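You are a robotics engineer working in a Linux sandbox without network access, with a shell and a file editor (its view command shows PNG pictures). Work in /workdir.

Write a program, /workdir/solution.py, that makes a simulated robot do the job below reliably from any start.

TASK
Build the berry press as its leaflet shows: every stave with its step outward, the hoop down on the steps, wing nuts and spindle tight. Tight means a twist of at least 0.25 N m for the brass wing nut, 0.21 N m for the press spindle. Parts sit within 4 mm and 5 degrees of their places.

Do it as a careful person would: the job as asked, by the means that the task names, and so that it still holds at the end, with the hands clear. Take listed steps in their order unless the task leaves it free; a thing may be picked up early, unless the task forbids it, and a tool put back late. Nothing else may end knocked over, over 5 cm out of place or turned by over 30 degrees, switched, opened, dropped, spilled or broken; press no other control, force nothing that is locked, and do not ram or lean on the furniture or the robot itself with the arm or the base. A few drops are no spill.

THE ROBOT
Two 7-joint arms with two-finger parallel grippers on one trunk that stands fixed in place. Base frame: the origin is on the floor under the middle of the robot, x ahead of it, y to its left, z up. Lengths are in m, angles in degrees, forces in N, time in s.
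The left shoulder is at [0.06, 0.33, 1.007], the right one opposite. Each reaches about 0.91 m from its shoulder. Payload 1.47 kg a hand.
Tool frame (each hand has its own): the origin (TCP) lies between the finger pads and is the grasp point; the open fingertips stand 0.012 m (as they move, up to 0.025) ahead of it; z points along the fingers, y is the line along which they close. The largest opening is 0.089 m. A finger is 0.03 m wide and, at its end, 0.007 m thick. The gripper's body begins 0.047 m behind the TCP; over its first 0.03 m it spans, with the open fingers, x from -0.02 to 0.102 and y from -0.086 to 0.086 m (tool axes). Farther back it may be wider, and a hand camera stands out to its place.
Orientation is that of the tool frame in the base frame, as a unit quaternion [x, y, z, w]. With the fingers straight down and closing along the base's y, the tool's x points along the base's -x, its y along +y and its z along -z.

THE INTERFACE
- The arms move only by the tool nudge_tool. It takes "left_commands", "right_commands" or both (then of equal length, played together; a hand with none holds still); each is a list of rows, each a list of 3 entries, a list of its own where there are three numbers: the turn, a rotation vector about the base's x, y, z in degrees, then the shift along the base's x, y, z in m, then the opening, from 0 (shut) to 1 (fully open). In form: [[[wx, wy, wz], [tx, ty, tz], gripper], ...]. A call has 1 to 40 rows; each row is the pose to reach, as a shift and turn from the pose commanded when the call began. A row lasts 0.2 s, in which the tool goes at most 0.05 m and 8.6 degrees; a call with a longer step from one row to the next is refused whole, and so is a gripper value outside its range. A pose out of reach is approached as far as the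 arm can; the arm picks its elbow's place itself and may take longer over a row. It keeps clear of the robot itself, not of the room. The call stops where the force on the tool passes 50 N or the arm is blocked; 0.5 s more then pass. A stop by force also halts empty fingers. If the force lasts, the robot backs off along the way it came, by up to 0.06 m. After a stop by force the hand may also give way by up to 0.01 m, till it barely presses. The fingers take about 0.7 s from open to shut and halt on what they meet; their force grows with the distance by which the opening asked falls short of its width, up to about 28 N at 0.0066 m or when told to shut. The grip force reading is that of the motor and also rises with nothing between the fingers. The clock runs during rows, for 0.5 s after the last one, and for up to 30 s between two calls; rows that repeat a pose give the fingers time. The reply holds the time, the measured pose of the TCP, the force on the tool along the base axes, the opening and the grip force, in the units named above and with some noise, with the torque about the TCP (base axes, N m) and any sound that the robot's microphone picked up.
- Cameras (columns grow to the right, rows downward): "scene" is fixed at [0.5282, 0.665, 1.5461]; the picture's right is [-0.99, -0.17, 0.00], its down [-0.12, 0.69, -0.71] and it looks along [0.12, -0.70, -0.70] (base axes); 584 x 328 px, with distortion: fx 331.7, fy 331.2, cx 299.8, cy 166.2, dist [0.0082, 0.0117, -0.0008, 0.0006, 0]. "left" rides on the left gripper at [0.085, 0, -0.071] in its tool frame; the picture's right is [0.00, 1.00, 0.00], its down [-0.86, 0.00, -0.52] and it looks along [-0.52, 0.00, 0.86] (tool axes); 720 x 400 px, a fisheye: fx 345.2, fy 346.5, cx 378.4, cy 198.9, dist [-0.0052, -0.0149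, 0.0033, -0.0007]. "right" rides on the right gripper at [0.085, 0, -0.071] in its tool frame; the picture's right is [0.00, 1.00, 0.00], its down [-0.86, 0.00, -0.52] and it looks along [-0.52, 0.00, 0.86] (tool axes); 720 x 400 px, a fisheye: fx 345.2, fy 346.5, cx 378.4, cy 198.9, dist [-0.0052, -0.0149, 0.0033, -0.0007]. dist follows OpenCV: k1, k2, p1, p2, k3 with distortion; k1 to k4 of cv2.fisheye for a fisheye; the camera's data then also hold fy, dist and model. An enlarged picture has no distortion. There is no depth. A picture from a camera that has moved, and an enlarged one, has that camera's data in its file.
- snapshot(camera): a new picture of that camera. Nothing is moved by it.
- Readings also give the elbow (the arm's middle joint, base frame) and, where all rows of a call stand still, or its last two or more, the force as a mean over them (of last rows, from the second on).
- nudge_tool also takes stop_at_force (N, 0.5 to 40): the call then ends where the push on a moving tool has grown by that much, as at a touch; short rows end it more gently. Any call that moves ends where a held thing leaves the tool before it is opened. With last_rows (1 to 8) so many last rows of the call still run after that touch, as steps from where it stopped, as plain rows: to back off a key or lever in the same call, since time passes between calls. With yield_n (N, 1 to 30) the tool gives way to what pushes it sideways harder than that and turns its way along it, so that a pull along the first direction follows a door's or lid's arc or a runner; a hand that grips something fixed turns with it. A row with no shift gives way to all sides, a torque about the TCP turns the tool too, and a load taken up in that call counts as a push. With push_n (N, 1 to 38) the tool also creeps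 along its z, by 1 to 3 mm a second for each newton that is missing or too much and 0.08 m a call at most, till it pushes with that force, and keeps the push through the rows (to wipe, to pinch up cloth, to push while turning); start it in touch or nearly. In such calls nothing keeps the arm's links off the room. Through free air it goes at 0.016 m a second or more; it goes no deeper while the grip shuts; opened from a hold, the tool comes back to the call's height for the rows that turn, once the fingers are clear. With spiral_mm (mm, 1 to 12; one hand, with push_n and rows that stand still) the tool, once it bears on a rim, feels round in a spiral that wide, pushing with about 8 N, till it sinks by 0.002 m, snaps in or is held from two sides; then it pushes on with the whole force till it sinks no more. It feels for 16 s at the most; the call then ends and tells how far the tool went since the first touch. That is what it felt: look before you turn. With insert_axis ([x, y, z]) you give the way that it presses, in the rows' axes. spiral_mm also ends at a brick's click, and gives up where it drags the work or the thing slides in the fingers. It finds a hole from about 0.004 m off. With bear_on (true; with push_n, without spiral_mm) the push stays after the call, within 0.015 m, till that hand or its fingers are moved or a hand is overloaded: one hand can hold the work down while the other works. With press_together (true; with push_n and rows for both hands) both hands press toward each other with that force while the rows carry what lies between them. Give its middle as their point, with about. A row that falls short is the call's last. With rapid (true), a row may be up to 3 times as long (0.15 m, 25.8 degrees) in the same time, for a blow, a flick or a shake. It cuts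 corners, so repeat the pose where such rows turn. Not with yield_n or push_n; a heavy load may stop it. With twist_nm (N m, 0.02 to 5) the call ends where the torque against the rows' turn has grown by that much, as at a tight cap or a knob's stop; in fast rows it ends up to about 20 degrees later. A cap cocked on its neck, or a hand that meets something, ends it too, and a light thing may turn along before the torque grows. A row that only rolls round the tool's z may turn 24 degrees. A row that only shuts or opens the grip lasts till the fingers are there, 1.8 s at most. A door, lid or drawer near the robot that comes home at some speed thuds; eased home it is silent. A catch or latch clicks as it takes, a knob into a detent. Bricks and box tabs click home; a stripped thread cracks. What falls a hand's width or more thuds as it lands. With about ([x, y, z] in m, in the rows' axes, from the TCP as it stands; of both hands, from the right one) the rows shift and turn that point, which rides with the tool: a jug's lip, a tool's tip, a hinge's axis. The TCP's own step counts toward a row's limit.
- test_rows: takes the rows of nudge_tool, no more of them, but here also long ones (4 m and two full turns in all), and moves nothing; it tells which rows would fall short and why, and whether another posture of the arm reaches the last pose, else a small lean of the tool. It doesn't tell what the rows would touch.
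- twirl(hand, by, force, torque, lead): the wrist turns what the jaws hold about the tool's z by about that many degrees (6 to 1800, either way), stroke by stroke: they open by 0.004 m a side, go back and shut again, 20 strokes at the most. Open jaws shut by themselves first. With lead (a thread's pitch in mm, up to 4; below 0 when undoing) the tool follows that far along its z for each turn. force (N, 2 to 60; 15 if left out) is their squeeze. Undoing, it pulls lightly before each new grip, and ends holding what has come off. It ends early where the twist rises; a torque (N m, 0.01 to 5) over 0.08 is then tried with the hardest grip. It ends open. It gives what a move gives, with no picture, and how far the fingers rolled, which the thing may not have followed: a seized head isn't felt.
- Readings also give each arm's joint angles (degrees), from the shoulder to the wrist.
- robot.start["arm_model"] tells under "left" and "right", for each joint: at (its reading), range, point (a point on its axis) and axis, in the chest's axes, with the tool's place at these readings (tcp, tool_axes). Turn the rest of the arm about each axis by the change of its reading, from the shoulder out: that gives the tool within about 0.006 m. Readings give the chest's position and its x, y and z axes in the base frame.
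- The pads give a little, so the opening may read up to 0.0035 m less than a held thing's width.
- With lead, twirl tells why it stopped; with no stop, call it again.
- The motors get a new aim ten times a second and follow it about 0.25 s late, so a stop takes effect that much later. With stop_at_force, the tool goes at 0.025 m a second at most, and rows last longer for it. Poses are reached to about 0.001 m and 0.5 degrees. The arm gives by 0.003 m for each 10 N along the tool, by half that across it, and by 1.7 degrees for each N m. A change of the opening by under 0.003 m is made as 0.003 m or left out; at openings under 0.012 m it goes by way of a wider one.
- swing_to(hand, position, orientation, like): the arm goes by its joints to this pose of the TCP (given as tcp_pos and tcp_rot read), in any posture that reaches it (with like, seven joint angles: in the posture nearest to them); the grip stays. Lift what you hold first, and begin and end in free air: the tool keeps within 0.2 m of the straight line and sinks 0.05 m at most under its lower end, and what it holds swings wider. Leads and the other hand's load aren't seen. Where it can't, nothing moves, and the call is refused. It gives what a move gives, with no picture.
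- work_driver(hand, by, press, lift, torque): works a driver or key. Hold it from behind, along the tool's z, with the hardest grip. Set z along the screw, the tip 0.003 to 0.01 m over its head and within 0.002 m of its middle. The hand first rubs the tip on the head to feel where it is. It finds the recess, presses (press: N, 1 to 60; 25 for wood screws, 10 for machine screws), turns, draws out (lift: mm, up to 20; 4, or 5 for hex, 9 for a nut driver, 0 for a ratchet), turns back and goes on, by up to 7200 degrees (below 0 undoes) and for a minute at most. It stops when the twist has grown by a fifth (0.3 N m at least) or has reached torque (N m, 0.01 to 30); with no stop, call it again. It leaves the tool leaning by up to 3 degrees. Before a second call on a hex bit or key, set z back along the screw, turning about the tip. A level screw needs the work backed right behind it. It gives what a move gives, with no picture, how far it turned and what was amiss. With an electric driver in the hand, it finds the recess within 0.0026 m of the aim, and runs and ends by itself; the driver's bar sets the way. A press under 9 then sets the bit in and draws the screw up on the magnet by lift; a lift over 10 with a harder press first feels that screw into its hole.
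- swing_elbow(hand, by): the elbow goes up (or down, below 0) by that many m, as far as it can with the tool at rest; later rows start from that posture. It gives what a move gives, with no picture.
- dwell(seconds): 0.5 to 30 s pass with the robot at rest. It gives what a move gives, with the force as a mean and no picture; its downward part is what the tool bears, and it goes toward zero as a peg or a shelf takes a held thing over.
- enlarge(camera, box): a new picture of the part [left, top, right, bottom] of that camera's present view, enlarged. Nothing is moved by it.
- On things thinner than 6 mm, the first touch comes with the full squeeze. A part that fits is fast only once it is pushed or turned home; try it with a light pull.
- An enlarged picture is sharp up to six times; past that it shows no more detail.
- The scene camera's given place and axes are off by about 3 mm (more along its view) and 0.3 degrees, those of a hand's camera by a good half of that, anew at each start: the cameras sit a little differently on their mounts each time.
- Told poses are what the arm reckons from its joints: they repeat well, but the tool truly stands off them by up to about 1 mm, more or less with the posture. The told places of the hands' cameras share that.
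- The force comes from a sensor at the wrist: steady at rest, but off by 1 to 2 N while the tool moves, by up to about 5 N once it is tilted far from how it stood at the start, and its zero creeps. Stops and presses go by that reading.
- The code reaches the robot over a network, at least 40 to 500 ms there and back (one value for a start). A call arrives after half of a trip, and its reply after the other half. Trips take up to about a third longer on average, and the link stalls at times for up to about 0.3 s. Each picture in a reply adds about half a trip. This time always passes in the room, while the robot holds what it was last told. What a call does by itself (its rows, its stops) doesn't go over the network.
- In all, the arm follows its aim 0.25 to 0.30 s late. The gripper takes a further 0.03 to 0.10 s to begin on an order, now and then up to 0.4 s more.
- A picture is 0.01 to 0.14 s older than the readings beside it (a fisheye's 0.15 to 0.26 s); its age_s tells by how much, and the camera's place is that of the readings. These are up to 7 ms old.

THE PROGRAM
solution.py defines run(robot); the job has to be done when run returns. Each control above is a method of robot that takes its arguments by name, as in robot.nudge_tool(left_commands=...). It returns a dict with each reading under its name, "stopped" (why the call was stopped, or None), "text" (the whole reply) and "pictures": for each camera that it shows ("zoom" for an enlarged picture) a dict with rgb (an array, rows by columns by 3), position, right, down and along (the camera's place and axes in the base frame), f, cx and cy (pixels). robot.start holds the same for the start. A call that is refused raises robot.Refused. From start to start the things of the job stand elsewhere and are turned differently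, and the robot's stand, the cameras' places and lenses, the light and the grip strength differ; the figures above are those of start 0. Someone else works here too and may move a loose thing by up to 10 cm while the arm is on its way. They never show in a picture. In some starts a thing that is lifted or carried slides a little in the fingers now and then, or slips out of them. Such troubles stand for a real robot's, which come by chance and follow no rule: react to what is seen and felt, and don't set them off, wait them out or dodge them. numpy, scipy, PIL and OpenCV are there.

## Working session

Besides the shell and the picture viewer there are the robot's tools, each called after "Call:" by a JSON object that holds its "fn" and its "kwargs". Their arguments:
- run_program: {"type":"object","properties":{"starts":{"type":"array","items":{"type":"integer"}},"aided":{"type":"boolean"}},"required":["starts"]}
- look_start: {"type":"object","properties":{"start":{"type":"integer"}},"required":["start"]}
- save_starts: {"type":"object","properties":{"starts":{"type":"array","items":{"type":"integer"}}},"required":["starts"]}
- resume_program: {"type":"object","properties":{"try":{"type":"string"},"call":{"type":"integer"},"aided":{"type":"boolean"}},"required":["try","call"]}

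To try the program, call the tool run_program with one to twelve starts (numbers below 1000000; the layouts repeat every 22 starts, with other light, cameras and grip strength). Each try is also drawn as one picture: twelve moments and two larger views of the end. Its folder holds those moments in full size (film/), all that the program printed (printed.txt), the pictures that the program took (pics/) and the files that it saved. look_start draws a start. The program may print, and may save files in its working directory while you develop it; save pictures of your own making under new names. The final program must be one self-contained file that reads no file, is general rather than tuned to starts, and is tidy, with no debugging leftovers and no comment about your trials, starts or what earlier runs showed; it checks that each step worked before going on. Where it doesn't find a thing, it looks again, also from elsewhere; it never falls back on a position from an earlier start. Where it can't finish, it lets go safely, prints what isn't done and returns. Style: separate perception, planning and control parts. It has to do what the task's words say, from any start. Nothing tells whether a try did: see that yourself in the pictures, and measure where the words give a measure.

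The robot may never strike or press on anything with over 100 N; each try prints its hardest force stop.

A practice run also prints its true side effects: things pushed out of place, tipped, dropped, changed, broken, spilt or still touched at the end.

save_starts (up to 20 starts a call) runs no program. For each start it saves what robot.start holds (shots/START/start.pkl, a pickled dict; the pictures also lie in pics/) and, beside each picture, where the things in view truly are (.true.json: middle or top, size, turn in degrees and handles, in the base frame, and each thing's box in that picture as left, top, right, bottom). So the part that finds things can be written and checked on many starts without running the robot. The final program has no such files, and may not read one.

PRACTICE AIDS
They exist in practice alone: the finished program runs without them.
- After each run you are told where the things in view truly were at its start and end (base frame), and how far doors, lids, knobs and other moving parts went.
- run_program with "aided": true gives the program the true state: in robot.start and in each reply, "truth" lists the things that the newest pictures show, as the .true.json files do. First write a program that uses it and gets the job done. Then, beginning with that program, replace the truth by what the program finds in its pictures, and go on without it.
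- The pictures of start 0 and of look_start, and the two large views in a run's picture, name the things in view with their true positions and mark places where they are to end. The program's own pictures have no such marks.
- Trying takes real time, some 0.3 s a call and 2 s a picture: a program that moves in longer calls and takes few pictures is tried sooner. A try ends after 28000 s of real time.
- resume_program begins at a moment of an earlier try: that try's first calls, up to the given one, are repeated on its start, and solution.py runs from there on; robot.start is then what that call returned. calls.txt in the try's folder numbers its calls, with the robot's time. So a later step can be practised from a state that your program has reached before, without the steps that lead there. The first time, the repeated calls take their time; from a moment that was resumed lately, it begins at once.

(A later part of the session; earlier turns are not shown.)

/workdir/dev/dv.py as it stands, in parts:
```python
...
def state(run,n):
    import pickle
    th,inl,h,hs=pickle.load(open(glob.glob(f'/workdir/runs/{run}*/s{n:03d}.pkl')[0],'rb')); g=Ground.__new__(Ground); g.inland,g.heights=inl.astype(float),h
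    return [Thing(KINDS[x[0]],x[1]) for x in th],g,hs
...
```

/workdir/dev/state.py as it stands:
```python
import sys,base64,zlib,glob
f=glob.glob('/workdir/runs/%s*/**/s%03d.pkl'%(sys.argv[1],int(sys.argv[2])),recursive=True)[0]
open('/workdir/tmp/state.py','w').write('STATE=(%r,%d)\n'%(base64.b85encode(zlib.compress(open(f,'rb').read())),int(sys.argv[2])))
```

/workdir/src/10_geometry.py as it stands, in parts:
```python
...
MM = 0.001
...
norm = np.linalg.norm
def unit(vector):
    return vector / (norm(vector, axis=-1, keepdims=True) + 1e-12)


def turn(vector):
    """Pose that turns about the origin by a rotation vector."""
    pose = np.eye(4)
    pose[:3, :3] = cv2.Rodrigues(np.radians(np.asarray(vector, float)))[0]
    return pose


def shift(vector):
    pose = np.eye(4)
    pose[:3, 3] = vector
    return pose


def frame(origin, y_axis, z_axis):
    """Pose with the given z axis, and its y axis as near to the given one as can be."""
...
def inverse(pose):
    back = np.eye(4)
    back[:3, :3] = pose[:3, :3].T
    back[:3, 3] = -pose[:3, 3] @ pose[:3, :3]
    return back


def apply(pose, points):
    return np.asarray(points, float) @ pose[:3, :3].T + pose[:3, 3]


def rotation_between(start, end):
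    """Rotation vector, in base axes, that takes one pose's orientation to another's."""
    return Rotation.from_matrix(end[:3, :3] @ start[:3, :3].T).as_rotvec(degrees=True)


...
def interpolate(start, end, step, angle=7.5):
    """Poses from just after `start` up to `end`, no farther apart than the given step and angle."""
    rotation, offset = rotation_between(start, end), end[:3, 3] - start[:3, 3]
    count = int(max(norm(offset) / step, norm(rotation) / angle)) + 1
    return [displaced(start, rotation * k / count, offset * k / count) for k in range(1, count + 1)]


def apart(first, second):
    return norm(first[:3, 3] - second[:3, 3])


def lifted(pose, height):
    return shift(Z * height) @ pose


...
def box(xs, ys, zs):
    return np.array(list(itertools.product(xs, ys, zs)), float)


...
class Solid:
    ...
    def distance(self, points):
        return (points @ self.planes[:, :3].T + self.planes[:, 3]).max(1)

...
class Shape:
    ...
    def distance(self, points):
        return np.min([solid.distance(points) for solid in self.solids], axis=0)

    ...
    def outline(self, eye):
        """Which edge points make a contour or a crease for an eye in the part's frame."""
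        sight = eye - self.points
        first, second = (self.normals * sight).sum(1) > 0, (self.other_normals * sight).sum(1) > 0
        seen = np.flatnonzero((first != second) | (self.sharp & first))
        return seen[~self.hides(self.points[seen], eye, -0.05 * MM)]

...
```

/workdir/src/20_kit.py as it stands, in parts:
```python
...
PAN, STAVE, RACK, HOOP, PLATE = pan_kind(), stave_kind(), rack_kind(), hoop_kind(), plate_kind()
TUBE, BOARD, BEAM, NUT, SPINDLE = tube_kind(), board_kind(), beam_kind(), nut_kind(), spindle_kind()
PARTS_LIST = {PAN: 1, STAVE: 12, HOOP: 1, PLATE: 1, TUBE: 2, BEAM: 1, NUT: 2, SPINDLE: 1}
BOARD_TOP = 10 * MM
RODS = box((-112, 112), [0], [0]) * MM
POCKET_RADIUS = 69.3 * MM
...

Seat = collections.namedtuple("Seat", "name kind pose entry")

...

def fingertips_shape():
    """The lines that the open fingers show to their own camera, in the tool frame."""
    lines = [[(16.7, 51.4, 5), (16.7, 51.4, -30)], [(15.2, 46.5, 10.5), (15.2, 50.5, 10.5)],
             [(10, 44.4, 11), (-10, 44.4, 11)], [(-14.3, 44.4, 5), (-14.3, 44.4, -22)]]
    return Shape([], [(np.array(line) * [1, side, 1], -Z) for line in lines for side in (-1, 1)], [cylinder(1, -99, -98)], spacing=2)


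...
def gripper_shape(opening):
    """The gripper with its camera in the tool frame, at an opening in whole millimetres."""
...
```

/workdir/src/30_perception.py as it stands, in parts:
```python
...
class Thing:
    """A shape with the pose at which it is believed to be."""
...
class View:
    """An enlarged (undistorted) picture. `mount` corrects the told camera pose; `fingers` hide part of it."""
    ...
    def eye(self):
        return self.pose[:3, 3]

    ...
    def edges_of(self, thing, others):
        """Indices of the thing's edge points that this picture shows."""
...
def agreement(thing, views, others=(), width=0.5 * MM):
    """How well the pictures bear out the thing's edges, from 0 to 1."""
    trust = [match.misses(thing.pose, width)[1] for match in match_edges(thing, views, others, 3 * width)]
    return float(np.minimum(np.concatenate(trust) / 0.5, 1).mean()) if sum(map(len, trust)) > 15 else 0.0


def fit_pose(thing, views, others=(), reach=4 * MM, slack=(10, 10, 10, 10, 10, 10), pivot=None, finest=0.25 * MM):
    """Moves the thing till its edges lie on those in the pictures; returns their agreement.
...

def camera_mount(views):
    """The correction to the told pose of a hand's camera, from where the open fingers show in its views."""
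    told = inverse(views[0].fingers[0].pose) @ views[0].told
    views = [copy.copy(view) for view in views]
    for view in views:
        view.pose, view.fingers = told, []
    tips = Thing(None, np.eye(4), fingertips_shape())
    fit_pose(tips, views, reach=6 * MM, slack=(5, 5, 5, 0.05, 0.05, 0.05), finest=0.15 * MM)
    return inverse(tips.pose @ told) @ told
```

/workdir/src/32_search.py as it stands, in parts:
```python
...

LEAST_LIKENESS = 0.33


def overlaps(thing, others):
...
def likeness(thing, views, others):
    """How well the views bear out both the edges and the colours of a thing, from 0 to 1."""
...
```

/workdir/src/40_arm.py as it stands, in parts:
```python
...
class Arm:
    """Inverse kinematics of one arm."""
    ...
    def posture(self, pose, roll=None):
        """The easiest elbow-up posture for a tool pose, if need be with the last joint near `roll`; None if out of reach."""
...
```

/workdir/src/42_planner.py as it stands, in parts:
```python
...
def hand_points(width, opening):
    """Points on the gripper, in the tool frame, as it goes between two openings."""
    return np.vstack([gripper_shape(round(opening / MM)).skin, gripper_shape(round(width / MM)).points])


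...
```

```bash
cd /workdir
python - <<'E'
p='src/20_kit.py'; s=open(p).read()
a=s.index('Seat = collections'); b=s.index('def fingertips_shape')
s=s[:a]+'''Seat = collections.namedtuple("Seat", "name kind pose entry gap", defaults=[0.0])
Thread = collections.namedtuple("Thread", "pitch twist")
THREADS = {NUT: Thread(1.25 * MM, 0.25), SPINDLE: Thread(3 * MM, 0.21)}


def leaflet_seats():
    """Where each part goes in the pan's frame, in the leaflet's order.

    A part first meets the press at `entry` above its place, and is let go at `gap` above it.
    """
    pockets = [turn(Z * (15 + 30 * k)) @ shift([0, POCKET_RADIUS, 0.0165]) for k in range(12)]
    return [*(Seat(f"stave {k + 1}", STAVE, pose, 0.0215) for k, pose in enumerate(pockets)),
            Seat("hoop", HOOP, shift(Z * 0.0995), 0.03, 0.022),
            Seat("plate", PLATE, shift(Z * 0.0165), 0.105, 0.002),
            *(Seat(f"tube {k + 1}", TUBE, shift(rod + Z * 0.028), 0.143) for k, rod in enumerate(RODS)),
            Seat("beam", BEAM, shift(Z * 0.129), 0.042),
            *(Seat(f"wing nut {k + 1}", NUT, shift(rod + Z * 0.151), 0.02, 0.008) for k, rod in enumerate(RODS)),
            Seat("spindle", SPINDLE, shift(Z * 0.157), 0.083, 0.048)]


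def sits(part, place, leeway=0.0):
    """Whether a part is in its place, or no more than `leeway` above it."""
    local = inverse(place) @ part.pose
    offset = apply(local, part.shape.middle) - part.shape.middle
    upright = abs(local[2, 2]) if part.kind is TUBE else local[2, 2]
    facing = part.kind is not STAVE or local[1, 1] > 0.98
    return norm(offset[:2]) < 4 * MM and -4 * MM < offset[2] < 3 * MM + leeway and upright > np.cos(np.radians(5)) and facing


'''+s[b:]
s=s.replace("BOARD_TOP = 10 * MM\n","BOARD_TOP, RACK_TOP, PAN_TOP = 10 * MM, 23.5 * MM, 37.7 * MM\n")
open(p,'w').write(s)

p='src/30_perception.py'; s=open(p).read()
s=s.replace('''def camera_mount(views):''','''def best_fit(thing, poses, views, others, slack, pivot=None):
    """Fits the thing from the most promising of many poses; returns its agreement with the pictures."""
    others = [other for other in others if other is not thing]
    trials = sorted((Thing(thing.kind, pose) for pose in poses), key=lambda trial: -agreement(trial, views, others, 1.5 * MM))[:4]
    scores = [fit_pose(trial, views, others, 4 * MM, slack, pivot) for trial in trials]
    thing.pose = trials[np.argmax(scores)].pose
    return max(scores)


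def refit(thing, views, others):
    """Corrects the pose of a thing at rest; returns its agreement with the pictures."""
    standing = abs(thing.pose[2, 2]) > 0.9995
    slack = (4, 4, 0.5, 0.2, 0.2, 4) if standing else (4, 4, 1.5, 5, 5, 5)
    rolls = [0] if standing or not thing.kind.period else range(-24, 25, 8)
    return best_fit(thing, [thing.pose @ turn(Z * roll) for roll in rolls], views, others, slack)


def fit_held(thing, tool, view, others):
    """Corrects the pose of a thing between the fingers, in which it may have slid or swung; returns its agreement."""
    pinch, expected = tool @ shift(Z * 0.015), thing.pose
    score = fit_pose(thing, [view], others, 3 * MM, (0.5, 0.3, 2, 0.3, 1, 0.3), pinch)
    if score > 0.75:
        return score
    slides = box(np.arange(-8, 9, 4), [0], np.arange(-4, 25, 4)) * MM
    swings = [Z * 0, *(Y * angle for angle in (-24, -16, -8, 8, 16, 24)), X * 6, X * -6]
    poses = [pinch @ turn(swing) @ shift(slide) @ inverse(pinch) @ expected for slide in slides for swing in swings]
    moved = Thing(thing.kind, expected)
    rival = best_fit(moved, poses, [view], [other for other in others if other is not thing], (3, 2, 3, 3, 5, 1), pinch)
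    if rival > score + 0.1:
        thing.pose, score = moved.pose, rival
    return score


def camera_mount(views):''')
open(p,'w').write(s)

p='src/32_search.py'; s=open(p).read()
s=s.replace("LEAST_LIKENESS = 0.33\n","LEAST_LIKENESS = 0.33\nLEAST_AGREEMENT = 0.5\n")
s+='''def well_shown(thing, views, others):
    """Whether one of the views would show most of a thing."""
    return any(len(view.edges_of(thing, others)) > 0.6 * len(thing.shape.outline(apply(inverse(thing.pose), view.eye))) for view in views)


def track(search, movable, things, wanted):
    """Brings the movable things in a search's views up to date; returns whether the wanted one was among them."""
    views, doubtful = search.views, []
    for thing in sorted(movable, key=lambda thing: thing.kind in PARTS_LIST):
        if thing is not wanted and not well_shown(thing, views, things):
            continue
        before = thing.pose
        refit(thing, views, things)
        thing.likeness = likeness(thing, views, things)
        if thing.likeness < LEAST_LIKENESS:
            thing.pose = before
        if thing.kind not in PARTS_LIST:
            if thing.likeness < LEAST_LIKENESS:
                adopt(thing, search.find(thing.kind, [other for other in things if other is not thing]))
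            for rider in (other for other in movable if other.kind in PARTS_LIST):
                if thing.shape.distance(apply(inverse(before) @ rider.pose, rider.shape.corners)).min() < 2 * MM:
                    rider.pose = thing.pose @ inverse(before) @ rider.pose
        elif thing.likeness < 0.55:
            doubtful.append(thing)
    sure = [thing for thing in things if thing not in doubtful]
    for thing in sorted(doubtful, key=lambda thing: -thing.likeness):
        if thing is wanted or thing.likeness < LEAST_LIKENESS:
            adopt(thing, search.find(thing.kind, sure, rests=thing.kind.rests[:1], heights=[0, BOARD_TOP]))
            adopt(thing, search.find(thing.kind, sure, heights=[0, BOARD_TOP, RACK_TOP, PAN_TOP]))
        sure.append(thing)
    return wanted.likeness > LEAST_LIKENESS


def adopt(thing, finds):
    """Gives a thing the pose of a find that is clearly more like it."""
    for find in finds:
        if find.likeness > max(thing.likeness, LEAST_LIKENESS) + 0.1:
            thing.pose, thing.likeness = find.pose, find.likeness


'''
open(p,'w').write(s)
E
cat > src/50_control.py <<'E'
# ======================================================================================================================
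# Control
# ======================================================================================================================

FULL_OPENING = 88.8 * MM
CAMERA = frame([0.085, 0, -0.071], [-0.856, 0, -0.517], [-0.517, 0, 0.856])


class Setback(Exception):
    """A step did not work out."""


class Hand:
    """One arm with its gripper and camera. `load` is the thing it holds, `hold` that thing's pose in the tool frame."""

    SLIDE = 12 * MM
    WIND_LIMIT = 175

    def __init__(self, robot, side, readings):
        self.robot, self.side, self.readings = robot, side, readings
        self.arm = Arm(side, readings["chest position"])
        self.lens = robot.start["pictures"].get(side) or dict(rgb=np.zeros((400, 720)), f=345.2, cx=378.4, cy=198.9)  # RESUME
        self.mount = np.eye(4)
        self.width = FULL_OPENING
        self.load = self.hold = None
        self.aim = self.pose

    def reading(self, name):
        return np.array(self.readings[f"{self.side}_{name}"])

    @property
    def pose(self):
        return shift(self.reading("tcp_pos")) @ turn(Rotation.from_quat(self.reading("tcp_rot")).as_rotvec(degrees=True))

    @property
    def opening(self):
        return float(self.reading("opening"))

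    @property
    def wind(self):
        """How far the last joint stands turned in the sense of tightening."""
        return -self.arm.sign * self.reading("joint angles")[6]

    @property
    def gripper(self):
        return Thing(None, self.pose, gripper_shape(int(np.clip(round(self.opening / MM), 1, 89))))

    @property
    def points(self):
        """Points on the gripper and its load, with room for that to slide, in the tool frame."""
        own = hand_points(round(self.opening, 3), round(max(self.width, self.opening), 3))
        load = apply(self.hold, self.load.shape.skin[::3]) if self.load else own[:0]
        return np.vstack([own, load, load + Z * self.SLIDE])

    def call(self, control, **arguments):
        try:
            reply = getattr(self.robot, control)(**arguments)
        except self.robot.Refused as refusal:
            raise Setback(f"the robot refused a move: {refusal}") from refusal
        self.readings.update(reply)
        if self.load:
            self.load.pose = self.pose @ self.hold
        return reply

    def play(self, poses, **options):
        """Goes through the poses, a row for each; returns why the call was stopped, if it was."""
        grip = float(np.clip(self.width / FULL_OPENING, 0, 1))
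        rows = [[rotation_between(self.aim, pose).tolist(), (pose - self.aim)[:3, 3].tolist(), grip] for pose in poses]
        stopped = self.call("nudge_tool", **{f"{self.side}_commands": rows}, **options)["stopped"]
        miss = (self.pose - poses[-1])[:3, 3]
        if stopped or options.keys() & {"yield_n", "push_n"} or norm(miss) > 2 * MM or norm(rotation_between(self.pose, poses[-1])) > 1.5:
            self.aim = self.pose
        else:
            self.aim = shift(miss * 0.4 * (not options and apart(self.aim, poses[-1]) > 0.02)) @ poses[-1]
        if self.load and (self.opening < 1.5 * MM or "left the tool" in (stopped or "")):
            name, self.load = self.load.kind.name, None
            raise Setback(f"the {name} slipped out of the fingers")
        return stopped

    def move(self, *targets, step=0.045, **options):
        """Goes straight from target to target and comes to rest; returns why it stopped short, if it did."""
        poses = [pose for pair in zip([self.aim, *targets], targets) for pose in interpolate(*pair, step)]
        count = next((k for k, pose in enumerate(poses[:38]) if norm(rotation_between(self.aim, pose)) > 170), 38)
        if count >= len(poses):
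            return self.play(poses + poses[-1:], **options)
        stopped = self.play(poses[:count] + poses[count - 1:count], **options)
        if stopped or apart(self.pose, poses[count - 1]) > 0.02:
            return stopped or "it fell short"
        return self.move(*poses[count:], step=step, **options)

    def feel(self, target, force):
        """Goes slowly toward a pose till it touches something; returns how far short of it the tool stands."""
        self.move(target, step=0.004, stop_at_force=force)
        return apart(self.pose, target)

    def grip(self, width):
        """Sets the opening; returns what it then reads."""
        self.width = width
        self.play([self.aim] * 2)
        return self.opening

    def release(self, opening, retreat):
        self.load = None
        self.grip(opening)
        self.move(self.aim @ retreat, step=0.015)

    def wiggle_in(self):
        """Feels round for the hole under the load; returns whether it sank."""
        return self.play([self.aim] * 3, push_n=8, spiral_mm=4, insert_axis=[0, 0, -1]) is not None

    def drag(self, poses):
        """Takes a heavy load along the table in stages, after each of which the hand stops lifting or pressing it."""
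        borne, sag = self.reading("ft_force")[2], 0.0
        for stage in filter(len, np.split(np.array(poses), [1, 2, 3, 5, 9, 15, 23])):
            sag += 0.6 * MM * (self.reading("ft_force")[2] - borne)
            if self.move(*(lifted(pose, sag) for pose in stage), step=0.005):
                break
            sag = 0.0
        self.play([self.aim] * 6, yield_n=2)

    def roll(self, angle, step=23, **options):
        return self.play([self.aim @ turn(Z * part) for part in np.linspace(0, angle, int(abs(angle) / step) + 2)[1:]], **options)

    def screw(self, thread, lowest):
        """Runs down the screw that stands between the open fingers, a turn at a time; returns whether it came tight.

        The fingers follow it down to the height `lowest`, and end open.
        """
        opening, place = self.width, self.aim[:3, 3].copy()
        for _ in range(round((place[2] - lowest) / thread.pitch) + 6):
            self.roll(-180 * max(0, (self.wind + self.WIND_LIMIT + 10) // 180))
            self.aim = self.pose
            self.move(frame(place, self.pose[:3, 1], -Z))
            if self.grip(0) < 15 * MM:
                raise Setback("the fingers missed the screw")
            start = self.wind
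            stopped = self.roll(self.WIND_LIMIT - start, 23 if place[2] - lowest > 2 * thread.pitch else 12, push_n=4, twist_nm=0.15)
            place[2] = max(lowest, place[2] - thread.pitch * (self.wind - start) / 360)
            tight = stopped and self.wrench(1.6 * thread.twist)
            self.grip(opening)
            if tight:
                return True
        return False

    def wrench(self, twist):
        """Turns on by small steps; returns whether the twist was reached."""
        for _ in range(20):
            if self.wind > self.WIND_LIMIT + 8:
                break
            self.roll(3)
            if self.reading("moment")[2] >= twist:
                return True
        return False

    def swing(self, pose):
        self.call("swing_to", hand=self.side, position=pose[:3, 3].tolist(), like=self.arm.posture(pose).joints.tolist(),
                  orientation=Rotation.from_matrix(pose[:3, :3]).as_quat().tolist())
        self.aim = self.pose

    def look(self, points=None):
        """An enlarged picture of the given points, or of as much as the camera shows."""
        height, width = self.lens["rgb"].shape[:2]
        middle, half = np.array([self.lens["cx"], self.lens["cy"]]), height // 2
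        if points is not None:
            local = apply(inverse(self.pose @ CAMERA), points)
            pixels = middle + unit(local[:, :2]) * self.lens["f"] * np.arccos(unit(local)[:, 2:])
            middle, half = (pixels.min(0) + pixels.max(0)) / 2, int(np.clip(np.ptp(pixels, axis=0).max() / 2 + 30, 100, half))
        column, row = np.clip(middle, half, [width - half, height - half]).astype(int).tolist()
        reply = self.call("enlarge", camera=self.side, box=[column - half, row - half, column + half, row + half])
        return View(reply["pictures"]["zoom"], self.mount, [self.gripper])


E
```

```text
(no output)
```

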